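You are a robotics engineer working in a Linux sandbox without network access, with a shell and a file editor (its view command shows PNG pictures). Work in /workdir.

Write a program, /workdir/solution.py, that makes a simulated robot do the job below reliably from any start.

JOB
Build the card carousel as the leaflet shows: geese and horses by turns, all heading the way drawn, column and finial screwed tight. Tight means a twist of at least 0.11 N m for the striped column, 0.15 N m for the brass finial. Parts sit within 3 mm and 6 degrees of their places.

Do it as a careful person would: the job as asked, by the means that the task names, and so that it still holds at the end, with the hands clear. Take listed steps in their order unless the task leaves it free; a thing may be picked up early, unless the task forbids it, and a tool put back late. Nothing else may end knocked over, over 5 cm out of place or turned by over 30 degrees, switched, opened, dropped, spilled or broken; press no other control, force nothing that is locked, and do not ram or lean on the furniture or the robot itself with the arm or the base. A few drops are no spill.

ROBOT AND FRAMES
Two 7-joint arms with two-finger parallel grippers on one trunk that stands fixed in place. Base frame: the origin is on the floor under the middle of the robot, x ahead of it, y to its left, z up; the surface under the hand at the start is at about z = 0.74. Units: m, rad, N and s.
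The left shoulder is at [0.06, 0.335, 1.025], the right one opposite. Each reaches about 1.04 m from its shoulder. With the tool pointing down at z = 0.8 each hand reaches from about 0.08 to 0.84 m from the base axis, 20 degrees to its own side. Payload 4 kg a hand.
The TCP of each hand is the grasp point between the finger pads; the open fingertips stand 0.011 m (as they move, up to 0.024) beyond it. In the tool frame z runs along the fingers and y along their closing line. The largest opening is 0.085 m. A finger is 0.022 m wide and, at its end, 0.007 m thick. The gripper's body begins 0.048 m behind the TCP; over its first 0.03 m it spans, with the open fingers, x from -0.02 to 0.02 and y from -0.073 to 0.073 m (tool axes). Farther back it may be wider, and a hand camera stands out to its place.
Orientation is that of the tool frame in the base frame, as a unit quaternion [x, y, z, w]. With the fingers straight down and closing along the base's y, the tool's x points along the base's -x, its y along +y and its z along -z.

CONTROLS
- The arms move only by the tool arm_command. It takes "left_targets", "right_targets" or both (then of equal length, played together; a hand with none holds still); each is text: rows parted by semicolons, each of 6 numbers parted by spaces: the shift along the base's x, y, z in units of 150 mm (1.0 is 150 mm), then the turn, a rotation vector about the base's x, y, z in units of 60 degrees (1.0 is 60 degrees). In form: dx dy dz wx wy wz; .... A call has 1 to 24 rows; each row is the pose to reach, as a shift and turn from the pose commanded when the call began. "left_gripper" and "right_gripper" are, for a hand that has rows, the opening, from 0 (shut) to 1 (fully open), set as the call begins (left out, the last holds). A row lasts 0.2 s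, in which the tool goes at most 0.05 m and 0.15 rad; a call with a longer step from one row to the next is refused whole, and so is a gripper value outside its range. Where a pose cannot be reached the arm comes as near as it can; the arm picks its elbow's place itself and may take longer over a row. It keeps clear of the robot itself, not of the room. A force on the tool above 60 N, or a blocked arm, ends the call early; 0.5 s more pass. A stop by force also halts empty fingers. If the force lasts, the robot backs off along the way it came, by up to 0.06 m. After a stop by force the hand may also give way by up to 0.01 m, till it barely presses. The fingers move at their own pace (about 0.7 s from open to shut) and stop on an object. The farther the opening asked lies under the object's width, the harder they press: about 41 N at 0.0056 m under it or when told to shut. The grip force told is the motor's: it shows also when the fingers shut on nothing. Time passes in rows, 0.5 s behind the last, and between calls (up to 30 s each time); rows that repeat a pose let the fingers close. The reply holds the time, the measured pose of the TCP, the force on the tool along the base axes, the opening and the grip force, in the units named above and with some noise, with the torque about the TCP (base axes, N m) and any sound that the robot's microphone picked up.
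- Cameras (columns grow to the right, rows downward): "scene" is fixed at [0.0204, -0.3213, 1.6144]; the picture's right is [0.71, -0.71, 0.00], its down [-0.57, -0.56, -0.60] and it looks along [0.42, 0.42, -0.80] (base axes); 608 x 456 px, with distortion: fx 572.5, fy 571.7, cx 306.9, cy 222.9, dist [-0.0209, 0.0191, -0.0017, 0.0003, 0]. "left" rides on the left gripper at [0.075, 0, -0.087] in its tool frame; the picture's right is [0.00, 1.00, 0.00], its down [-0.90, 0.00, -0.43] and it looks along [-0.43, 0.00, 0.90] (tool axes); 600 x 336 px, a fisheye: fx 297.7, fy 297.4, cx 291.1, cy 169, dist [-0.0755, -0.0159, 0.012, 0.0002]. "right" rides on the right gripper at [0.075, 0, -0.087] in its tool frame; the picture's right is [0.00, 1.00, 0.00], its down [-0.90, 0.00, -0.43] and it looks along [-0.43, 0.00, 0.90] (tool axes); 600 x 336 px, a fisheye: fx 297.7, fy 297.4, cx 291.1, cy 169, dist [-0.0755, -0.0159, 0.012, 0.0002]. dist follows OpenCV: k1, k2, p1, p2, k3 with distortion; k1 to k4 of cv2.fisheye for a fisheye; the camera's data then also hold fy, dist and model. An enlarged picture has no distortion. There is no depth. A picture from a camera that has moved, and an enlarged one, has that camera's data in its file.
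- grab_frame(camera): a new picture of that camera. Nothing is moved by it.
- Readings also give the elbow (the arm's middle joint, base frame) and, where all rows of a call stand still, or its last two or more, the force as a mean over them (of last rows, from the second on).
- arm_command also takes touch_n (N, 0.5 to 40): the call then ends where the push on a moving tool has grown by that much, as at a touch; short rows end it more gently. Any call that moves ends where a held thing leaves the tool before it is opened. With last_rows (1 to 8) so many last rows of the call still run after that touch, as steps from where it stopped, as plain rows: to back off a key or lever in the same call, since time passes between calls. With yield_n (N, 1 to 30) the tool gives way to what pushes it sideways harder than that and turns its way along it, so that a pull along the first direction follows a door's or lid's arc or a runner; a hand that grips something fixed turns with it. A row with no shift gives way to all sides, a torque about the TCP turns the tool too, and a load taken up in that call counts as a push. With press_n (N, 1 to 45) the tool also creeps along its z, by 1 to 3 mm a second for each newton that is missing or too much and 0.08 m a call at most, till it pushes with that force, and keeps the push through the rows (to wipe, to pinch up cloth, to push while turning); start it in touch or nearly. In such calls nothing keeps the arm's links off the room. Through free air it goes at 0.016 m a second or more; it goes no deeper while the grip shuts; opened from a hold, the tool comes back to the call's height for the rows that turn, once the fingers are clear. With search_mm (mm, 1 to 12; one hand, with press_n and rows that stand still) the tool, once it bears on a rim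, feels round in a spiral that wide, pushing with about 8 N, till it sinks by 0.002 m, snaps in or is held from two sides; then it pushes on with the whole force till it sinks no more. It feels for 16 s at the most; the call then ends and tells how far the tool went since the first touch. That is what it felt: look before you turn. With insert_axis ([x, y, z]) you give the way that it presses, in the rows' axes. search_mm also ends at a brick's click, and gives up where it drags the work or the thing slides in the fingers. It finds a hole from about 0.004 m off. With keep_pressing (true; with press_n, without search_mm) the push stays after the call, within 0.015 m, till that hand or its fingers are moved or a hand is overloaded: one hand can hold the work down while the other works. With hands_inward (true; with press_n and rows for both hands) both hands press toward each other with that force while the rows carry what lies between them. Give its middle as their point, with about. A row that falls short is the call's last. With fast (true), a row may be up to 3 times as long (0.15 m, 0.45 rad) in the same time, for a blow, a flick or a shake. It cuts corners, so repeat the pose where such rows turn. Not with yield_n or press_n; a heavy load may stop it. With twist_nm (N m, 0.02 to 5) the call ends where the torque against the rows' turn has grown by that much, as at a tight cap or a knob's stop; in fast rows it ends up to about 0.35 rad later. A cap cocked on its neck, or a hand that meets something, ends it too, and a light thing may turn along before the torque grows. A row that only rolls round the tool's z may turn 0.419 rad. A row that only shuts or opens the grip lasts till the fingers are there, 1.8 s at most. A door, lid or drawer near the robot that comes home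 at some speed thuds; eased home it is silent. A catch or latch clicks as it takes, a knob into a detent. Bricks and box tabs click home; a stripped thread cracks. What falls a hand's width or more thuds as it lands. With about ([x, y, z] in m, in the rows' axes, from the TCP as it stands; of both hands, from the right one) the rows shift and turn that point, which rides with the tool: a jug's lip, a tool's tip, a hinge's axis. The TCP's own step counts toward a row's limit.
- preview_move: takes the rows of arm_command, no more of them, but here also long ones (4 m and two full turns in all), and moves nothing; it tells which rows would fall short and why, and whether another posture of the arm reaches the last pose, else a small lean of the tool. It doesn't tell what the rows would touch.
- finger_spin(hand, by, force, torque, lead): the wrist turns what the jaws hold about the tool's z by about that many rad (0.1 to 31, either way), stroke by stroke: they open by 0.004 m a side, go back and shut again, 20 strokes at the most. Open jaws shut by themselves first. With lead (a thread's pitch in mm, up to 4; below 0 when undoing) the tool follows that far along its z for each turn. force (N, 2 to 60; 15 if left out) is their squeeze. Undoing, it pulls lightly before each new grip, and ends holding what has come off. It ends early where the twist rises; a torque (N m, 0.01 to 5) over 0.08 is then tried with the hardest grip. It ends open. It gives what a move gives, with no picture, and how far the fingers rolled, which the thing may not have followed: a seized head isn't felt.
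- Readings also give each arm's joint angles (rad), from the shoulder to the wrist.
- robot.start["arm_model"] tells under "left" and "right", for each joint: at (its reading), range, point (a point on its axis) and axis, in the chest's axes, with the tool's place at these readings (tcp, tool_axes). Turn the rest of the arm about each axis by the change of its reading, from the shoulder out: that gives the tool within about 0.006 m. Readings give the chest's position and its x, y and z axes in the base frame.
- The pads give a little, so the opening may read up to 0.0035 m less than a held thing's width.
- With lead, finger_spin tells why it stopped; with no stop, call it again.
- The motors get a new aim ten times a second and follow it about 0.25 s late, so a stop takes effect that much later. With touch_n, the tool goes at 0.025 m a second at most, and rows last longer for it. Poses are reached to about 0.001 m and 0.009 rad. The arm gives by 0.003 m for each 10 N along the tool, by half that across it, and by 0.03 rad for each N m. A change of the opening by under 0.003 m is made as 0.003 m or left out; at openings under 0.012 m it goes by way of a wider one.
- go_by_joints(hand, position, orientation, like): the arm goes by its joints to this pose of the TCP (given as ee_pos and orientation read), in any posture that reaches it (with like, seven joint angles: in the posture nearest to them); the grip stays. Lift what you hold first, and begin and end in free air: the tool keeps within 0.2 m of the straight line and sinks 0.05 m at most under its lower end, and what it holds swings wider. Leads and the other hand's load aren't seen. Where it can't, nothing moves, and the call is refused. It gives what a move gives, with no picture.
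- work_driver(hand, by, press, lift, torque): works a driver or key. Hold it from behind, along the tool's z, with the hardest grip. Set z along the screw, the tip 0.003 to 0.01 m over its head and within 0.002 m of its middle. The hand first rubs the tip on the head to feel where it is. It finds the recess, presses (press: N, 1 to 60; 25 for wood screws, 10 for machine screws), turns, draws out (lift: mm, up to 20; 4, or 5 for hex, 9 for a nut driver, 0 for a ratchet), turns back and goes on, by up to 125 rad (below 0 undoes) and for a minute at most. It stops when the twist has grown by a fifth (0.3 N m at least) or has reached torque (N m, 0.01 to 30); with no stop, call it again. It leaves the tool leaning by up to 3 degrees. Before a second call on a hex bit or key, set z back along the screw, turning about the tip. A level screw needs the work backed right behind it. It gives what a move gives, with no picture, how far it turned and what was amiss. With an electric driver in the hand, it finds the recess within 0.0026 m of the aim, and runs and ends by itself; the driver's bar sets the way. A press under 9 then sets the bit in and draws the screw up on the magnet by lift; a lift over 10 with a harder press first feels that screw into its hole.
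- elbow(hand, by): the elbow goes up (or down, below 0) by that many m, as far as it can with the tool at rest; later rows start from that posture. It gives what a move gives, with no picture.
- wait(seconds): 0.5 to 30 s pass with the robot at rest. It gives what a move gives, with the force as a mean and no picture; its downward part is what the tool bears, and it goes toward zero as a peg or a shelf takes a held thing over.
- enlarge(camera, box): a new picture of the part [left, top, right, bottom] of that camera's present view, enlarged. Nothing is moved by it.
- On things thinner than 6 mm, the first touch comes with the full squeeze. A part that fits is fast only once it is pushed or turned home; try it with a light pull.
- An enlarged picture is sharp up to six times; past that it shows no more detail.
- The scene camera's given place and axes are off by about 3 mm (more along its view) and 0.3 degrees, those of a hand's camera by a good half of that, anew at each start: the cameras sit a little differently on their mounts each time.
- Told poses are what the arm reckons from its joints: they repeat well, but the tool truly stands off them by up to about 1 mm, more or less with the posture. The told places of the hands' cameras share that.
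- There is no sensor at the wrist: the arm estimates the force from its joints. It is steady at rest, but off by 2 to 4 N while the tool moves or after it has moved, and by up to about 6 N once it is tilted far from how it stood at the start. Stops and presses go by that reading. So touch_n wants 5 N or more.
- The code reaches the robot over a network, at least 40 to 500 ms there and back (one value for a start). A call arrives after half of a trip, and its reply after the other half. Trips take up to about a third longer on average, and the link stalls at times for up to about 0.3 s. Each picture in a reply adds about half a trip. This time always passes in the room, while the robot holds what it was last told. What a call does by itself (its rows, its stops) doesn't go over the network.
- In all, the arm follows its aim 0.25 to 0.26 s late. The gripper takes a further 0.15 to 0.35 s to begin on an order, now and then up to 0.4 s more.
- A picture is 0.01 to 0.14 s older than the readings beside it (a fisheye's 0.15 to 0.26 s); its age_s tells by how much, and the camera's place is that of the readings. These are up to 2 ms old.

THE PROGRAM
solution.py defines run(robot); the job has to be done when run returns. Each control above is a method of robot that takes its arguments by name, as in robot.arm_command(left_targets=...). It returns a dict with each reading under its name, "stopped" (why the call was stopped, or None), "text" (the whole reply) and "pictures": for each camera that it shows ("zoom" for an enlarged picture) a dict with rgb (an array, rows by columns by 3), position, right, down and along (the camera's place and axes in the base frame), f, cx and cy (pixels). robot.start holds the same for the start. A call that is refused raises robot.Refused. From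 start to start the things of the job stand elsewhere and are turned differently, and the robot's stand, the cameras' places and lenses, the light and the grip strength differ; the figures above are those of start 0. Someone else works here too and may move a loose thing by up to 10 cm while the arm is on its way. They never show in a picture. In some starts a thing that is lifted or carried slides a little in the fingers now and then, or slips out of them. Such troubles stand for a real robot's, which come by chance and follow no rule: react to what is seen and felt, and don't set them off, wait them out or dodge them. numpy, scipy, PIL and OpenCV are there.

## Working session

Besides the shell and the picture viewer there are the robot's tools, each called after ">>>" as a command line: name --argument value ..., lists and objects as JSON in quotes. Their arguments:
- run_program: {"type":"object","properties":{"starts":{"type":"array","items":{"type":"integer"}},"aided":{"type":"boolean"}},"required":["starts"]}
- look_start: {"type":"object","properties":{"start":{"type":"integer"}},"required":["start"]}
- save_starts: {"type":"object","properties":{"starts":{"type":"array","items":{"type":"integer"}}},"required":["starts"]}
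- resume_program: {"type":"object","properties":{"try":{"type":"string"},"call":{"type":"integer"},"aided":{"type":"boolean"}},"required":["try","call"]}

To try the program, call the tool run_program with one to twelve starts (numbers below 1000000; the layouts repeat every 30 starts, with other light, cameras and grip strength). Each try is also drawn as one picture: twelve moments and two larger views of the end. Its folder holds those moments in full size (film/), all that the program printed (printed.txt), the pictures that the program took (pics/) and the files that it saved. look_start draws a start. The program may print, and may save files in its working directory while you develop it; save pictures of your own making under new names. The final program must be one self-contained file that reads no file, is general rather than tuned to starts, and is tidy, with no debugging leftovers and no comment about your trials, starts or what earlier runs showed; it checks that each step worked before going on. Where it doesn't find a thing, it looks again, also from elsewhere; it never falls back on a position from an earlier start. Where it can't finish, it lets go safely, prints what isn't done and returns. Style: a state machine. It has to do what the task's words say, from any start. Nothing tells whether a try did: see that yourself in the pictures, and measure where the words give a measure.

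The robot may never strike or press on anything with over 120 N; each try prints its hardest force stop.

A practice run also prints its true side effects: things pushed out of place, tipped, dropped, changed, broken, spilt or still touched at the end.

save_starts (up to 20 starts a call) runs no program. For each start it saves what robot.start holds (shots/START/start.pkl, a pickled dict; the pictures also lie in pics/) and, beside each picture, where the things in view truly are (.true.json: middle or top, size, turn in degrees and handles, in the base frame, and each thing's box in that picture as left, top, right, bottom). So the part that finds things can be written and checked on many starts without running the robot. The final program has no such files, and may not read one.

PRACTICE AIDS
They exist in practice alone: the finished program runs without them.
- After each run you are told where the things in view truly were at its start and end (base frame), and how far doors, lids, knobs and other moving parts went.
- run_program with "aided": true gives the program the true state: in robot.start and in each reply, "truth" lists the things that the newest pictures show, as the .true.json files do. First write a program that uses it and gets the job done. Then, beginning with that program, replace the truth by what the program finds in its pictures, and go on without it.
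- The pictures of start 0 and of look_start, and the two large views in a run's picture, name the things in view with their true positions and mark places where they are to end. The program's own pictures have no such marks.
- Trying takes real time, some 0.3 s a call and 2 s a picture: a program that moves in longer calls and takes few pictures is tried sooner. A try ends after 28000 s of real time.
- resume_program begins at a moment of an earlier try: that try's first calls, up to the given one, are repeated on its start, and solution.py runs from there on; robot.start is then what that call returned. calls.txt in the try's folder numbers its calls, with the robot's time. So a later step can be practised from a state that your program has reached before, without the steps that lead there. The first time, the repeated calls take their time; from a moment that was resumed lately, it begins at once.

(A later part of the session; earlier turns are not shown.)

```bash
cd /workdir && ls -la . src tools && cat src/00_head.py
```

```text
.:
total 48
drwxr-xr-x  9 agent agent 4096 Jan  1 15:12 .
drwxr-xr-x 22 root  root  4096 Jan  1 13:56 ..
drwxr-xr-x  2 agent agent 4096 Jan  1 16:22 out
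drwxr-xr-x  2 agent agent 4096 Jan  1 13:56 pics
drwxr-xr-x 30 agent agent 4096 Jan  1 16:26 runs
drwxr-xr-x 32 agent agent 4096 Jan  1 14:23 shots
-rw-r--r--  1 agent agent 1107 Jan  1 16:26 solution.py
drwxr-xr-x  2 agent agent 4096 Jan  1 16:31 src
drwxr-xr-x  3 agent agent 4096 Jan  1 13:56 start0
drwxr-xr-x  3 agent agent 4096 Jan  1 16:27 tools

src:
total 48
drwxr-xr-x 2 agent agent 4096 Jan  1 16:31 .
drwxr-xr-x 9 agent agent 4096 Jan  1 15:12 ..
-rw-r--r-- 1 agent agent 5171 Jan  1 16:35 00_head.py
-rw-r--r-- 1 agent agent 8644 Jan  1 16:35 10_vision.py
-rw-r--r-- 1 agent agent 6110 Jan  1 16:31 15_survey.py
-rw-r--r-- 1 agent agent 2241 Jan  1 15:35 20_shapes.py
-rw-r--r-- 1 agent agent 7548 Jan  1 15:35 30_hand.py

tools:
total 76
drwxr-xr-x 3 agent agent  4096 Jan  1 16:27 .
drwxr-xr-x 9 agent agent  4096 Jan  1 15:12 ..
drwxr-xr-x 2 agent agent  4096 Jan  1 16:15 __pycache__
-rwxr-xr-x 1 agent agent   153 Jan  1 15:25 build.sh
-rw-r--r-- 1 agent agent  4452 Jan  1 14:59 dev.py
-rw-r--r-- 1 agent agent  2806 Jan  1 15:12 fit0.py
-rw-r--r-- 1 agent agent 27634 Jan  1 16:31 lib.py
-rw-r--r-- 1 agent agent   702 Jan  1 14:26 mont.py
-rw-r--r-- 1 agent agent   795 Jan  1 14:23 tab.py
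-rw-r--r-- 1 agent agent   792 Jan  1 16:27 warp.py
-rw-r--r-- 1 agent agent   871 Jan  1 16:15 xf.py
-rw-r--r-- 1 agent agent  2567 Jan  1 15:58 xp.py
"""Builds the card carousel of the leaflet, with two arms and their hand cameras.

The program is a state machine with one state for each step of the leaflet. Parts are spotted by
their colours in wide pictures and measured by their outlines in enlarged ones. A step that does
not work out raises Trouble, and its state is entered again.

Lengths are in metres and angles in radians, in the robot's base frame.
"""
from collections import Counter
from dataclasses import dataclass, field
from enum import Enum
from typing import Callable

import cv2
import numpy as np
from scipy.ndimage import gaussian_filter1d
from scipy.optimize import least_squares
from scipy.spatial.transform import Rotation

MM = 0.001
DEG = np.pi / 180
EX, EY, EZ = np.eye(3)

# The workplace.
TABLE_Z, MAT_Z = 0.740, 0.749
MAT_HALF = np.array([165, 390]) * MM
LEAFLET_HALF_WIDTH, LEAFLET_LENGTH, LEAFLET_LEAN = 210 * MM, 305 * MM, 30 * DEG
HOLDER_TOP = MAT_Z + 11 * MM

# The kit.
BASE_RADIUS, BASE_HEIGHT, BASE_BEVEL = 76 * MM, 20 * MM, 2 * MM
SHAFT_RADIUS, SHAFT_BEVEL, SPINDLE_LENGTH, BORE_RADIUS = 4 * MM, 1 * MM, 43 * MM, 4.5 * MM
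WASHER_RADIUS, WASHER_HEIGHT = 16 * MM, 4 * MM
DECK_RADIUS, DECK_HEIGHT, DECK_HUB_RADIUS, DECK_HUB_HEIGHT = 70 * MM, 10 * MM, 15 * MM, 16 * MM
SLOT_CIRCLE, SLOT_LENGTH, SLOT_WIDTH = 52 * MM, 14.6 * MM, 3.3 * MM
COLUMN_RADIUS, COLUMN_HEIGHT, ROD_LENGTH = 15 * MM, 81 * MM, 50 * MM
CANOPY_RADIUS, CANOPY_RIM, CANOPY_HEIGHT = 78 * MM, 6 * MM, 48 * MM
CANOPY_HUB_RADIUS, CANOPY_HUB_HEIGHT = 12 * MM, 14 * MM
FINIAL_RADIUS, FINIAL_WAIST, FINIAL_HEIGHT = 12 * MM, 14 * MM, 27 * MM
FINIAL_TOP_RADIUS, FINIAL_BORE = 7 * MM, 2.75 * MM
FIGURE_HEIGHT, FIGURE_THICKNESS, TAB_LENGTH = 92 * MM, 3 * MM, 9.6 * MM
FLAG_RADIUS, FLAG_LENGTH = 2.5 * MM, 57 * MM

# Heights in the finished carousel.
BASE_TOP = MAT_Z + BASE_HEIGHT
SPINDLE_TOP = BASE_TOP + SPINDLE_LENGTH
DECK_TOP = BASE_TOP + WASHER_HEIGHT + DECK_HEIGHT
COLUMN_TOP = DECK_TOP + DECK_HUB_HEIGHT + 0.5 * MM + COLUMN_HEIGHT
ROD_TOP = COLUMN_TOP + ROD_LENGTH
CANOPY_TOP = COLUMN_TOP + 38 * MM
FINIAL_TOP = CANOPY_TOP + FINIAL_HEIGHT
FLAG_DEPTH = 10 * MM
THREAD_LENGTH = 3.5 * MM

# The robot.
SHOULDER = {"left": np.array([0.06, 0.335, 1.025]), "right": np.array([0.06, -0.335, 1.025])}
UPPER_ARM, FOREARM, WRIST_TO_TCP = 0.4207, 0.3144, 0.3095
FULL_OPENING, FINGER_WIDTH = 85 * MM, 22 * MM


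class Trouble(Exception):
    """A step did not work out."""


# ---------------------------------------------------------------- geometry

def unit(v):
    return np.asarray(v, float) / np.linalg.norm(v, axis=-1, keepdims=True)


def dot(a, b):
    return (a * b).sum(-1)


def heading(angle):
    """The level unit vector at this angle from the base's x."""
    return np.array([np.cos(angle), np.sin(angle), 0.0])


def bearing(v):
    return np.arctan2(v[1], v[0])


def wrap(angle, period=2 * np.pi):
    return (angle + period / 2) % period - period / 2


def angle_about(axis, a, b):
    """The angle from a to b, both square to the axis."""
    return np.arctan2(dot(np.cross(a, b), axis), dot(a, b))


def at_height(point, z):
    return np.array([point[0], point[1], z])


def level_distance(a, b):
    return np.hypot(a[0] - b[0], a[1] - b[1])


def turn(vector):
    """The rotation matrix of a rotation vector."""
    return cv2.Rodrigues(np.asarray(vector, float))[0]


def turn_vector(matrix):
    return Rotation.from_matrix(matrix).as_rotvec()


def turn_onto(a, b):
    """The least rotation that takes direction a to direction b."""
    axis = np.cross(unit(a), unit(b))
    sine = np.linalg.norm(axis)
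    return turn(axis / max(sine, 1e-12) * np.arctan2(sine, unit(a) @ unit(b)))


def tool_axes(yaw, tilt=0.0):
    """Fingers down, camera towards the robot; leant by tilt to the camera's side, then yawed."""
    return turn(yaw * EZ) @ turn(-tilt * EY) @ np.diag([-1.0, 1.0, -1.0])


def degrees(start, stop, step):
    return np.arange(start, stop, step) * DEG


class Pose:
    """A rigid frame: its origin p and the matrix R whose columns are its axes."""

    def __init__(self, p, R=np.eye(3)):
        self.p, self.R = np.array(p, float), np.array(R, float)

    def __matmul__(self, other):
        return Pose(self.point(other.p), self.R @ other.R)

    def point(self, local):
        return self.p + np.asarray(local, float) @ self.R.T

    def inverse(self):
        return Pose(-self.R.T @ self.p, self.R.T)

    def shifted(self, by):
        return Pose(self.p + by, self.R)

    def turned(self, vector, pivot):
        rotation = turn(vector)
        return Pose(pivot + rotation @ (self.p - pivot), rotation @ self.R)

    def nudged(self, six):
        """Shifted and turned a little in its own axes."""
        return self @ Pose(six[:3], turn(six[3:]))

    def erect(self):
        """Turned the least way that makes z point up."""
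        return Pose(self.p, turn_onto(self.R[:, 2], EZ) @ self.R)

    @property
    def lean(self):
        return np.arccos(np.clip(self.R[2, 2], -1, 1))

    @property
    def yaw(self):
        return bearing(self.R[:, 1]) - np.pi / 2


CAMERA = Pose([0.075, 0.0, -0.0877], np.array([[0, 1, 0], [-0.9028, 0, -0.43], [-0.43, 0, 0.9028]]).T)
```

```bash
cd /workdir && cat src/10_vision.py src/15_survey.py
```

```text
# ---------------------------------------------------------------- pictures

def through_fisheye(local, distortion):
    """Where points in a fisheye camera's axes are seen, in focal lengths from the picture's middle."""
    angle = np.minimum(np.arctan2(np.hypot(local[..., 0], local[..., 1]), local[..., 2]), 1.4)
    bent = angle * np.polyval(np.append(distortion[::-1], 1), angle ** 2)
    return bent[..., None] * unit(local[..., :2] + 1e-9)


class View:
    """A picture of a hand's camera, whole (a fisheye) or enlarged, with the poses of camera and tool."""

    def __init__(self, picture, mount_error):
        self.rgb = picture["rgb"].astype(np.float32)
        axes = np.array([picture["right"], picture["down"], picture["along"]]).T
        self.told = Pose(picture["position"], Rotation.from_matrix(axes).as_matrix())
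        self.tool = self.told @ CAMERA.inverse()
        self.f = picture["f"]
        self.middle = np.array([picture["cx"], picture["cy"]])
        self.fisheye = picture["dist"] if picture.get("model") == "fisheye" else None
        self.set_mount(mount_error)

    def set_mount(self, mount_error):
        self.camera = self.told.nudged(mount_error)
        self.eye = self.camera.p

    def project(self, points):
        local = (np.asarray(points) - self.eye) @ self.camera.R
        if self.fisheye is not None:
            return self.f * through_fisheye(local, self.fisheye) + self.middle
        return self.f * local[..., :2] / np.maximum(local[..., 2:], 1e-3) + self.middle

    def pixels_per_metre(self, point):
        return self.f / max((point - self.eye) @ self.camera.R[:, 2], 1e-3)

    def sample(self, pixels, image=None):
        """The values at these pixels; NaN outside the picture."""
        image = self.rgb if image is None else image
        flat = np.asarray(pixels, np.float32).reshape(-1, 2)
        padded = np.pad(flat, ((0, -len(flat) % 1024), (0, 0))).reshape(-1, 1024, 2)
        values = cv2.remap(image, padded, None, cv2.INTER_LINEAR, borderValue=(np.nan,) * 4)
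        return values.reshape((-1,) + image.shape[2:])[:len(flat)].reshape(np.shape(pixels)[:-1] + image.shape[2:])

    def colours(self, points):
        return self.sample(self.project(points))


# ---------------------------------------------------------------- outlines
# An outline is an array (n, 2, 3): points on the edges of a part, each with its edge's direction.

def arc(centre, radius, count, start=0.0, end=2 * np.pi):
    angle = start + (np.arange(count) + 0.5) * (end - start) / count
    outward = np.stack([np.cos(angle), np.sin(angle), 0 * angle], 1)
    return np.stack([np.asarray(centre) + radius * outward, np.cross(EZ, outward)], 1)


def line(a, b, count):
    a, b = np.asarray(a, float), np.asarray(b, float)
    share = (np.arange(count)[:, None] + 0.5) / count
    return np.stack([a + share * (b - a), np.tile(unit(b - a), (count, 1))], 1)


def polygon(corners, spacing):
    """The edges from corner to corner."""
    return np.concatenate([line(a, b, max(1, int(np.linalg.norm(b - a) / spacing)))
                           for a, b in zip(corners[:-1], corners[1:])])


def flanks(eye, radius, low, high, count):
    """The two sides of a cylinder about z, as seen from the eye; none if it is seen end on."""
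    off_axis = np.hypot(eye[0], eye[1])
    if off_axis < radius + 0.1 * abs(eye[2] - high):
        return np.zeros((0, 2, 3))
    sides = [radius * heading(bearing(eye) + sign * np.arccos(radius / off_axis)) for sign in (-1, 1)]
    return np.concatenate([line(side + low * EZ, side + high * EZ, count) for side in sides])


def facing_arc(eye, z, radius, count, far=False, half_span=75 * DEG):
    """The part of a circle about z that is nearest to the eye, or farthest from it."""
    middle = bearing(eye) + (np.pi if far else 0.0)
    return arc(z * EZ, radius, count, middle - half_span, middle + half_span)


def placed(outline, pose):
    return np.stack([pose.point(outline[:, 0]), outline[:, 1] @ pose.R.T], 1)


def seen_outline(shape, pose, view):
    """shape(eye) gives a part's visible outline in its own frame, for an eye in that frame."""
    return placed(shape(pose.inverse().point(view.eye)), pose)


def image_normals(view, outline):
    pixels = view.project(outline[:, 0])
    along = unit(view.project(outline[:, 0] + 1e-4 * outline[:, 1]) - pixels + 1e-12)
    return pixels, along, np.stack([along[:, 1], -along[:, 0]], 1)


class Edges:
    """For each point of an outline, the picture's edge that lies across it within reach (pixels)."""

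    def __init__(self, view, outline, reach):
        pixels, along, self.normals = image_normals(view, outline)
        steps = np.arange(-reach - 2.5, reach + 2.51, 0.5)
        grid = (pixels[:, None, None] + steps[:, None, None] * self.normals[:, None, None]
                + np.array([-1.5, 0, 1.5])[:, None] * along[:, None, None])
        profile = np.sqrt(view.sample(grid).mean(2) + 8)
        slope = np.linalg.norm(gaussian_filter1d(profile, 2, axis=1, order=1), axis=2)[:, 4:-4]
        steps = steps[4:-4]
        self.in_view = np.isfinite(slope).all(1)
        slope = np.nan_to_num(slope)
        peak = (slope[:, 1:-1] >= slope[:, :-2]) & (slope[:, 1:-1] > slope[:, 2:])
        merit = peak * np.minimum(slope[:, 1:-1], 0.5) * (1 - 0.5 * (steps[1:-1] / reach) ** 2)
        best, rows = merit.argmax(1) + 1, np.arange(len(pixels))
        before, top, after = (slope[rows, best + k] for k in (-1, 0, 1))
        offset = steps[best] + 0.25 * (before - after) / np.minimum(before - 2 * top + after, -1e-9)
        self.found = self.in_view & peak.any(1) & (top > 0.05)
        self.pixels = pixels + np.where(self.found, offset, 0)[:, None] * self.normals

    def misfit(self, view, outline):
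        return ((view.project(outline[:, 0]) - self.pixels) * self.normals).sum(1)[self.found]


def fit(view, shape, pose, freedom, frame=None):
    """Fits a part's outline to the picture's edges.

    freedom holds how far the pose may be off, as three shifts and three turns in the frame's axes
    and about its origin. Returns the pose and the share of the outline that has an edge on it.
    """
    frame = frame or Pose(pose.p)
    freedom = np.asarray(freedom, float)
    free = freedom > 0
    in_frame = frame.inverse() @ pose

    def posed(values):
        six = np.zeros(6)
        six[free] = values * freedom[free]
        return frame.nudged(six) @ in_frame

    def misfits(values):
        return edges.misfit(view, placed(outline, posed(values)))

    values, scale = np.zeros(free.sum()), view.pixels_per_metre(pose.p)
    for reach in (1.5 * MM, 0.7 * MM, 0.4 * MM):
        span = max(2.0, np.ceil(reach * scale))
        outline = shape(posed(values).inverse().point(view.eye))
        edges = Edges(view, placed(outline, posed(values)), span)
        values = least_squares(lambda x: np.append(misfits(x) / max(0.5, 0.2 * span), x), values,
                               loss="cauchy", max_nfev=25).x
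    on_edge = np.abs(misfits(values)) < max(0.9, 0.2 * MM * scale)
    return posed(values), on_edge.sum() / max(edges.in_view.sum(), 0.6 * len(outline))


def grid(step, *spans):
    """Shifts on a grid that reaches to either side along each of the spanning vectors."""
    shifts = np.zeros((1, 3))
    for span in spans:
        count = round(np.linalg.norm(span) / step)
        shifts = (shifts[:, None] + np.arange(-count, count + 1)[:, None] * step * unit(span)).reshape(-1, 3)
    return shifts


def slide(view, shape, poses, step, spans, blank=None):
    """Shifts a part's outline from each of the poses over a grid, to where it lies best on the edges.

    blank is a further outline, on which no edges should lie.
    """
    blur = max(1.0, 0.5 * step * view.pixels_per_metre(poses[0].p))
    smooth = cv2.GaussianBlur(np.sqrt(view.rgb + 8), (0, 0), blur)
    across, down = (cv2.Sobel(smooth, cv2.CV_32F, dx, 1 - dx) * blur / 8 for dx in (1, 0))
    shifts = grid(step, *spans)

    def on_edges(outline):
        normals = image_normals(view, outline)[2]
        pixels = view.project(outline[:, 0] + shifts[:, None])
        slope = view.sample(pixels, across) * normals[:, :1] + view.sample(pixels, down) * normals[:, 1:]
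        strength = np.nan_to_num(np.linalg.norm(slope, axis=2))
        return (strength / (strength + 0.3)).mean(1)

    scores = np.array([on_edges(seen_outline(shape, pose, view))
                       - (0.4 * on_edges(seen_outline(blank, pose, view)) if blank else 0) for pose in poses])
    which, where = np.unravel_index(scores.argmax(), scores.shape)
    return poses[which].shifted(shifts[where])


# ---------------------------------------------------------------- the survey

WORK_AREA = ((0.13, 0.97), (-0.60, 0.56))
CELL = 2 * MM
MAT_TINT = np.array([-0.23, -0.03])


def above(value, limit, softness=0.05):
    return np.clip(0.5 + (value - limit) / (2 * softness), 0, 1)


def tints(rgb):
    """Lightness, and red and blue against green, all as logarithms."""
    logs = np.log(rgb + 5)
    return logs.mean(-1), logs[..., 0] - logs[..., 1], logs[..., 2] - logs[..., 1]


def colour_cast(views):
    """A camera's colour cast, from the mat: it is the least red thing that fills much of the work area."""
    x, y = np.meshgrid(np.arange(0.25, 0.65, 0.01), np.arange(-0.4, 0.4, 0.01))
    ground = np.stack([x, y, np.full_like(x, MAT_Z)], -1).reshape(-1, 3)
    rgb = np.concatenate([v.colours(ground)[v.sample(v.project(ground), unhidden(v)) > 0.5] for v in views])
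    _, red, blue = tints(rgb[rgb.max(1) > 50])
    on_mat = red < np.percentile(red, 25) + 0.1
    return np.array([np.median(red[on_mat]), np.median(blue[on_mat])]) - MAT_TINT


def unhidden(view):
    """1 where a whole picture shows the room, 0 at the open fingers and the dark border."""
    down, across = np.indices(view.rgb.shape[:2]) - view.middle[::-1, None, None]
    fingers = (down > 0.1 * view.f) & (np.abs(across) > 0.27 * view.f)
    return (~fingers & (np.hypot(across, down) < 0.9 * view.f)).astype(np.float32)


def colour_layers(view, cast):
    """For each colour of the kit, how far each pixel shows it."""
    light, red, blue = tints(view.rgb)
    red, blue = red - cast[0], blue - cast[1]
    lit = above(view.rgb.max(2), 30, 10) * unhidden(view)
    green = above(-red, 0.12) * above(-blue, -0.1) * above(blue, -0.25) * lit
    mat_light = np.median(light[green > 0.5]) if (green > 0.5).any() else 0.0
    layers = {
        "green": green,
        "mint": green * above(light - mat_light - 2.5 * (red - MAT_TINT[0]), 0.38, 0.12),
        "blue": above(blue, 0.12) * above(blue - red, 0.2),
        "red": above(red, 0.42, 0.1) * above(blue, -0.02),
        "pink": above(red, 0.16) * above(blue, -0.08),
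        "white": above(-np.abs(red), -0.14) * above(-np.abs(blue), -0.13),
        "wood": above(red, 0.02) * above(-blue, 0.1),
        "yellow": above(red, -0.02) * above(-blue, 0.2) * above(-blue - red, 0.02),
        "gold": above(red, -0.02) * above(-blue, 0.4, 0.12) * above(-blue - red, 0.15),
    }
    return {name: (layer * lit).astype(np.float32) for name, layer in layers.items()}


class Patch:
    """Points of a part, of which at least a share show one of some colours (or, if not wanted, none of them)."""

    def __init__(self, colours, points, share=1.0, wanted=True):
        self.colours, self.points = colours, np.atleast_2d(points)
        self.share, self.wanted = share, wanted


class Survey:
    """Whole pictures from several places, laid together over the work area at any height."""

    def __init__(self, views, casts):
        self.views = views
        self.layers = [colour_layers(view, cast) for view, cast in zip(views, casts)]
        self.coarse = [np.arange(low, high, 4 * CELL) for low, high in WORK_AREA]
        self.size = tuple(4 * len(axis) for axis in self.coarse)
        self.corner = np.array([low for low, _ in WORK_AREA]) - 1.5 * CELL
        self.lookups, self.maps = {}, {}

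    def level(self, colours, z):
        """Maps over x and y of how far these colours are seen at a height, and of what is seen at all."""
        step = int(round((z - MAT_Z) / (4 * MM)))
        if step not in self.lookups:
            x, y = np.meshgrid(*self.coarse, indexing="ij")
            grid = np.stack([x, y, np.full_like(x, MAT_Z + step * 4 * MM)], -1)
            lookups = [cv2.resize(v.project(grid).astype(np.float32), self.size[::-1]) for v in self.views]
            weights = [cv2.remap(unhidden(v), at, None, cv2.INTER_LINEAR) for v, at in zip(self.views, lookups)]
            self.lookups[step] = lookups, sum(weights)
        lookups, weight = self.lookups[step]
        if (colours, step) not in self.maps:
            shown = sum(cv2.remap(np.minimum(sum(layers[c] for c in colours.split()), 1), at, None, cv2.INTER_LINEAR)
                        for layers, at in zip(self.layers, lookups))
            self.maps[colours, step] = shown / np.maximum(weight, 1)
        return self.maps[colours, step], np.minimum(weight, 1)

    def match(self, patches, pose):
        """A map of how well the patches fit, for every shift of the pose in x and y."""
        total = np.ones(self.size, np.float32)
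        for patch in patches:
            shown, seen = np.zeros((2,) + self.size, np.float32)
            for point in pose.point(patch.points):
                offsets = np.round(point[:2] / CELL).astype(int)
                to = tuple(slice(max(-k, 0), n - max(k, 0)) for k, n in zip(offsets, self.size))
                source = tuple(slice(max(k, 0), n - max(-k, 0)) for k, n in zip(offsets, self.size))
                colour, known = self.level(patch.colours, point[2])
                shown[to] += colour[source]
                seen[to] += known[source]
            share = shown / np.maximum(seen, 0.6 * len(patch.points))
            total *= 0.02 + 0.98 * np.minimum((share if patch.wanted else 1 - share) / patch.share, 1)
        return total

    def search(self, patches, attitudes, count, apart):
        """The best places of a part as (merit, pose), best first; attitudes are poses over the origin."""
        best, which = np.zeros(self.size, np.float32), np.zeros(self.size, int)
        for k, attitude in enumerate(attitudes):
            merit = cv2.GaussianBlur(self.match(patches, attitude), (0, 0), 0.7)
            which[merit > best] = k
            best = np.maximum(best, merit)
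        found = []
        for _ in range(count):
            cell = np.unravel_index(best.argmax(), self.size)
            found.append((best[cell], attitudes[which[cell]].shifted(np.append(self.corner + CELL * np.array(cell), 0))))
            cv2.circle(best, (int(cell[1]), int(cell[0])), int(apart / CELL), 0, -1)
        return found
```

```bash
cd /workdir && cat src/20_shapes.py src/30_hand.py; cat /tmp/t1.py
```

```text
# ---------------------------------------------------------------- the parts' shapes

def base_shape(eye):
    """Origin: the middle of the base's top."""
    return arc(-BASE_BEVEL * EZ, BASE_RADIUS, 120)


def washer_shape(eye):
    """Origin: the middle of its top."""
    return np.concatenate([arc((0, 0, 0), WASHER_RADIUS, 40), arc((0, 0, 0), BORE_RADIUS, 16)])


def slot_outline(angle):
    out, along = heading(angle), heading(angle + np.pi / 2)
    middle = SLOT_CIRCLE * out
    sides = [line(middle + s * SLOT_WIDTH / 2 * out - 6 * MM * along,
                  middle + s * SLOT_WIDTH / 2 * out + 6 * MM * along, 4) for s in (-1, 1)]
    ends = [line(middle + s * SLOT_LENGTH / 2 * along - MM * out,
                 middle + s * SLOT_LENGTH / 2 * along + MM * out, 2) for s in (-1, 1)]
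    return np.concatenate(sides + ends)


DECK_SLOTS = np.concatenate([slot_outline(k * 60 * DEG) for k in range(6)])


def deck_shape(eye):
    """Origin: the middle of the plate's top; x points to a slot."""
    hub = DECK_HUB_HEIGHT * EZ
    return np.concatenate([arc((0, 0, 0), DECK_RADIUS, 60), DECK_SLOTS,
                           arc(hub, DECK_HUB_RADIUS, 24), arc(hub, BORE_RADIUS, 16)])


def canopy_shape(eye):
    """Origin: the middle of the hub's top."""
    return np.concatenate([arc((0, 0, CANOPY_RIM - CANOPY_HEIGHT), CANOPY_RADIUS, 60),
                           arc((0, 0, 0), CANOPY_HUB_RADIUS, 24), arc((0, 0, 0), BORE_RADIUS, 16)])


def column_shape(eye):
    """Origin: the middle of the striped body's top; z runs along the rod."""
    return np.concatenate([flanks(eye, COLUMN_RADIUS, -COLUMN_HEIGHT, 0, 16),
                           flanks(eye, SHAFT_RADIUS, 3 * MM, ROD_LENGTH - 2 * MM, 12),
                           facing_arc(eye, 0, COLUMN_RADIUS, 12),
                           facing_arc(eye, -COLUMN_HEIGHT, COLUMN_RADIUS, 12)])


def finial_shape(eye):
    """Origin: the middle of its top."""
    waist = FINIAL_WAIST - FINIAL_HEIGHT
    return np.concatenate([arc((0, 0, 0), FINIAL_TOP_RADIUS, 20), arc((0, 0, 0), FINIAL_BORE, 16),
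                           flanks(eye, FINIAL_RADIUS, -FINIAL_HEIGHT, waist, 4),
                           facing_arc(eye, -FINIAL_HEIGHT, FINIAL_RADIUS, 12)])


# ---------------------------------------------------------------- the hands

def fingertip_reach(opening):
    """How far the fingertips stand beyond the TCP; they swing out on a link as they shut."""
    return np.sqrt(57.5 ** 2 - (opening / MM / 2 - 5.5) ** 2) * MM - 33 * MM


class Link:
    """The robot and its newest readings."""

    def __init__(self, robot):
        self.robot = robot
        self.readings = robot.start

    def call(self, control, **arguments):
        try:
            reply = getattr(self.robot, control)(**arguments)
        except self.robot.Refused as refusal:
            raise Trouble(f"{control} was refused: {refusal}") from None
        if "t" in reply:
            self.readings = reply
        return reply


class Hand:
    """One arm, its gripper and its camera."""

    def __init__(self, link, side):
        self.link, self.side = link, side
        self.lens = link.robot.start["pictures"][side]
        self.mount_error = np.zeros(6)
        self.sense = 1 if side == "left" else -1

    def reading(self, name):
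        return np.array(self.link.readings[f"{self.side}_{name}"])

    @property
    def pose(self):
        return Pose(self.reading("ee_pos"), Rotation.from_quat(self.reading("orientation")).as_matrix())

    @property
    def width(self):
        return float(self.reading("width"))

    @property
    def force(self):
        return self.reading("ft_force")

    def posture(self, pose):
        """With the elbow up: the arm's stretch, and the wrist's swivel, bend and roll at this pose."""
        z = pose.R[:, 2]
        span = pose.p - WRIST_TO_TCP * z - SHOULDER[self.side]
        stretch, side = np.linalg.norm(span), unit(np.cross(EZ, span))
        raised = np.arccos(np.clip((UPPER_ARM ** 2 + stretch ** 2 - FOREARM ** 2) / (2 * UPPER_ARM * stretch), -1, 1))
        forearm = unit(span - UPPER_ARM * turn(-raised * side) @ unit(span))
        hinge = unit(np.cross(forearm, z))
        return (stretch, angle_about(forearm, side, hinge), np.arccos(forearm @ z),
                angle_about(z, hinge, -pose.R[:, 1]))

    def strain(self, pose):
        """How awkward a pose is for the arm; under 1 it is reached with ease."""
        stretch, swivel, bend, roll = self.posture(pose)
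        return max(abs(stretch - 0.505) / 0.215, abs(swivel) / 2.0, abs(bend - 1.15) / 0.75, abs(roll) / 2.8)

    def path(self, goal, step):
        """Poses from here to the goal, turning the way round that the wrist allows."""
        start = self.pose
        first, last = bearing(start.R[:, 1]), bearing(goal.R[:, 1])
        level = turn(-first * EZ) @ start.R
        lean = turn_vector(turn(-last * EZ) @ goal.R @ level.T)
        for swing in sorted(wrap(last - first) + 2 * np.pi * np.array([-1, 0, 1]), key=abs)[:2]:
            count = int(max(np.linalg.norm(goal.p - start.p) / step, (abs(swing) + np.linalg.norm(lean)) / 0.13)) + 1
            poses = [Pose(start.p + s * (goal.p - start.p), turn((first + s * swing) * EZ) @ turn(s * lean) @ level)
                     for s in np.arange(count + 1) / count]
            rolls = np.unwrap([self.sense * self.reading("joint angles")[6]] + [self.posture(p)[3] for p in poses])
            if abs(rolls[-1]) < np.pi or (abs(swing) < 20 * DEG and abs(rolls[-1]) < np.pi + 0.3):
                break
        return poses[1:]

    def send(self, rows, **options):
        """Rows of shifts and turns from the pose last commanded."""
        units = np.repeat([0.15, 60 * DEG], 3)
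        text = ";".join(" ".join(f"{v:.6f}" for v in np.asarray(row) / units) for row in rows)
        return self.link.call("arm_command", **{f"{self.side}_targets": text}, **options)

    def follow(self, poses, **options):
        """Goes through the poses; returns why it was stopped, if it was."""
        for k in range(0, len(poses), 20):
            here = self.pose
            rows = [np.append(p.p - here.p, turn_vector(p.R @ here.R.T)) for p in poses[k:k + 20]]
            stopped = self.send(rows, **options)["stopped"]
            if stopped:
                return stopped
        return None

    def move(self, goal, step=0.04):
        stopped = self.follow(self.path(goal, step) + [goal])
        if stopped:
            raise Trouble(f"the {self.side} arm was stopped: {stopped}")
        if np.linalg.norm(self.pose.p - goal.p) > 5 * MM:
            raise Trouble(f"the {self.side} arm cannot reach {goal.p.round(3)}")

    def shift(self, by, step=0.02, **options):
        """A straight move from the pose last commanded; returns why it was stopped, if it was."""
        count = min(int(np.linalg.norm(by) / step) + 1, 24)
        return self.send([np.append(np.asarray(by) * k / count, np.zeros(3)) for k in range(1, count + 1)],
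                         **options)["stopped"]

    def settle(self, goal, point=np.zeros(3), within=0.15 * MM):
        """Small corrections, until a point (in tool axes) is where the goal puts it."""
        for _ in range(8):
            here = self.pose
            off, askew = goal.point(point) - here.point(point), turn_vector(goal.R @ here.R.T)
            if np.linalg.norm(off[:2]) < within and abs(off[2]) < 3 * within and np.linalg.norm(askew) < 0.3 * DEG:
                break
            if np.linalg.norm(askew) < 0.3 * DEG:
                askew = np.zeros(3)
            self.send([np.append(off - np.cross(askew, here.R @ point), askew)] * 2)

    def grip(self, opening):
        self.send([np.zeros(6)], **{f"{self.side}_gripper": float(np.clip(opening / FULL_OPENING, 0, 1))})
        return self.width

    def look(self, point, radius):
        """An enlarged picture of what lies within the radius about the point."""
        local = (self.pose @ Pose(CAMERA_IN_TOOL, CAMERA_AXES)).inverse().point(point)
        angle = np.arctan2(np.hypot(local[0], local[1]), local[2])
        bent = angle * (1 + np.polyval(np.append(self.lens["dist"][::-1], 0), angle ** 2))
        middle = self.lens["f"] * bent * unit(local[:2] + 1e-9) + [self.lens["cx"], self.lens["cy"]]
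        size = np.array(self.lens["rgb"].shape[1::-1])
        half = np.clip(self.lens["f"] * np.arctan(radius / np.linalg.norm(local)), 40, size.min() / 2)
        middle = np.clip(middle, half, size - half)
        box = [int(round(v)) for v in (*(middle - half), *(middle + half))]
        return View(self.link.call("enlarge", camera=self.side, box=box)["pictures"]["zoom"], self.mount_error)

    def calibrate(self, views, shape, poses, height):
        """Finds how the camera truly sits on its mount, from views of one fixed part.

        poses are that part's poses as fitted in each view; returns its true pose.
        """
        edges = [Edges(v, seen_outline(shape, p, v), 3) for v, p in zip(views, poses)]
        start = Pose(at_height(np.mean([p.p for p in poses], 0), height), turn(poses[0].yaw * EZ))
        spread = np.array([2 * MM] * 3 + [0.12 * DEG] * 3 + [10 * MM, 10 * MM, 0.1 * MM, 0.03 * DEG, 0.03 * DEG, DEG])

        def misfits(values):
            pose = start.nudged(values[6:] * spread[6:])
            for view in views:
                view.set_mount(values[:6] * spread[:6])
            return np.concatenate([e.misfit(v, seen_outline(shape, pose, v)) for v, e in zip(views, edges)])

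        values = least_squares(lambda x: np.append(np.arctan(misfits(x) / 3), x), np.zeros(12)).x
        self.calibration_misfit = np.median(np.abs(misfits(values)))
        self.mount_error = values[:6] * spread[:6]
        return start.nudged(values[6:] * spread[6:])
import sys,time; sys.path.insert(0,'/workdir/tools')
from xp import *
import glob
def ring(r,z,n): return arc(z*MM*EZ,r*MM,n)[:,0]
def mm(*p): return np.array(p,float)*MM
def flat(*p): return np.array([(x,0,z) for x,z in p])*MM
def sheet(*p): return np.array([(s*np.sin(30*DEG),-u,s*np.cos(30*DEG)) for u,s in p])*MM
def frame(a,b,z): return np.concatenate([line(mm(*p,z),mm(*q,z),n)[:,0] for p,q,n in [((a,-b),(a,b),8),((-a,-b),(-a,b),8),((-a,b),(a,b),4),((-a,-b),(a,-b),4)]])
def spun(z,step,span=360,R=np.eye(3),mid=np.zeros(3),first=0): return [Pose(z*EZ,turn(a*DEG*EZ)@R)@Pose(-mid) for a in np.arange(first,first+span,step)]
LY=turn(90*DEG*EY)
axis=lambda a,b,n:line(a*MM*EZ,b*MM*EZ,n)[:,0]
def girdle(r,zs,n=4): return np.concatenate([ring(r,z,n) for z in zs])
K={
'base':([Patch('mint',np.concatenate([ring(70,0,16),ring(35,0,4)])),Patch('mint',ring(83,0,16),wanted=False),Patch('gold yellow',axis(10,40,3),.6)],[Pose(BASE_TOP*EZ)],19),
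'washer':([Patch('blue',ring(11,0,8)),Patch('blue',ring(22,0,8),wanted=False)],[Pose(z*EZ) for z in (.761,.749)],2),
'deck':([Patch('yellow',np.concatenate([ring(64,0,16),ring(32,0,6)])),Patch('yellow',ring(78,0,16),wanted=False)],[Pose(.759*EZ)],-3),
'canopy':([Patch('red pink white',np.concatenate([ring(72,-39,16),ring(40,-25,7)])),Patch('red',ring(60,-34,19),.4),Patch('red',ring(86,-42,19),wanted=False),Patch('yellow',ring(8,0,4),.6)],[Pose(.797*EZ)],24),
'finial':([Patch('gold yellow',np.concatenate([ring(7,-20,6),ring(4,-6,3)])),Patch('gold',ring(6,-18,6),.5),Patch('yellow wood',ring(21,-20,10),wanted=False)],[Pose(.776*EZ)],14),
'column':([Patch('red pink white',girdle(8,(-76,-55,-30,-5))),Patch('red',girdle(7,(-70,-40,-10),5),.3),Patch('gold',axis(8,50,6),.6),Patch('red pink',np.concatenate([girdle(32,(-60,-20)),axis(-100,-90,1),axis(14,30,2)]),wanted=False)],
   spun(.759,8,R=LY,mid=mm(0,0,-15.5))+[Pose(.830*EZ)],0),
'goose':([Patch('white',flat((-15,36),(-8,31),(5,33),(8,40),(11.5,52),(12,60)),.7),Patch('gold yellow',flat((0,14),(0,22),(0,58),(0,70),(0,84)),.6),Patch('wood',mm((12,6,0),(-12,6,0),(12,-6,0),(-12,-6,0))),Patch('white pink',flat((-12,60),(-14,70),(14,76)),wanted=False),Patch('white pink wood',ring(30,20,8),.8,wanted=False)],spun(.760,10),0),
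'horse':([Patch('pink',flat((-10,40),(-2,36),(7,39),(11,50),(17,53),(-15,26)),.7),Patch('gold yellow',flat((0,14),(0,22),(0,58),(0,70),(0,84)),.6),Patch('wood',mm((12,6,0),(-12,6,0),(12,-6,0),(-12,-6,0))),Patch('white pink',flat((-12,56),(-14,70),(14,76)),wanted=False),Patch('white pink wood',ring(30,20,8),.8,wanted=False)],spun(.760,10),0),
'flag':([Patch('blue',flat((6,28),(6,33),(12,30.5)),.5),Patch('wood',axis(14,55,5),.6),Patch('wood',ring(8,11,6)),Patch('wood blue',ring(26,11,8),.8,wanted=False)],spun(.749,15),0),
'board':([Patch('green',frame(159,384,0),.9),Patch('green',frame(171,396,0),wanted=False)],spun(.749,1,25,first=-12),0),
'leaflet':([Patch('red',sheet(*[(127+24*np.cos(a),50+24*np.sin(a)) for a in (15+60*np.arange(6))*DEG]),.8),Patch('white wood',sheet(*[(127+24*np.cos(a),50+24*np.sin(a)) for a in (45+60*np.arange(6))*DEG]),.8),Patch('green',sheet((-185,222),(-151,212),(-117,222),(-50,200))),Patch('yellow',sheet((-24,30),(152,143),(30,235),(72,235)),.8)],spun(.740,1,41,first=-20),0),
}
only=sys.argv[1:]
for f in sorted(glob.glob('runs/01[56]_*/survey.pkl')):
    O=pickle.load(open(f,'rb')); T={}
    for o in O:
        for t in o['truth']: T[(t['name'],tuple(np.round(t['centre'],2)))]=t
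    T=list(T.values()); g=lambda n:[t for t in T if t['name'].split()[-1]==n]
    V=[View(o['pic'],np.zeros(6)) for o in O]; c=[colour_cast(V[:3])]*3+[colour_cast(V[3:])]*3
    t0=time.time(); S=Survey(V,c); out=f[-13:-11]
    for n,(P,A,dz) in K.items():
        if only and n not in only: continue
        k=3 if n in('goose','horse') else 1
        F=S.search(P,A,k+1,.03 if n not in('board','leaflet','base','deck','canopy','column') else .07)
        loc={'column':mm(0,0,-15.5),'flag':mm(11.5,0,0),'leaflet':mm(97.5,0,0)}.get(n,np.zeros(3))
        if not g(n): continue
        e=max(min(np.hypot(*(p.point(loc)-t['centre'])[:2]) for t in g(n)) for m,p in F[:k])
        ya=max(abs(wrap(p.yaw-(g(n)[0]['yaw']+(90 if n in('board','leaflet') else 0))*DEG)) for m,p in F[:k])/DEG
        out+=' %s %.2f/%.2f %.0f'%(n[:3],F[k-1][0],F[k][0],e*1000)+(' y%.0f'%ya if n in('goose','horse','flag','board','leaflet') else '')
    print(out,'%.0fs'%(time.time()-t0))
```

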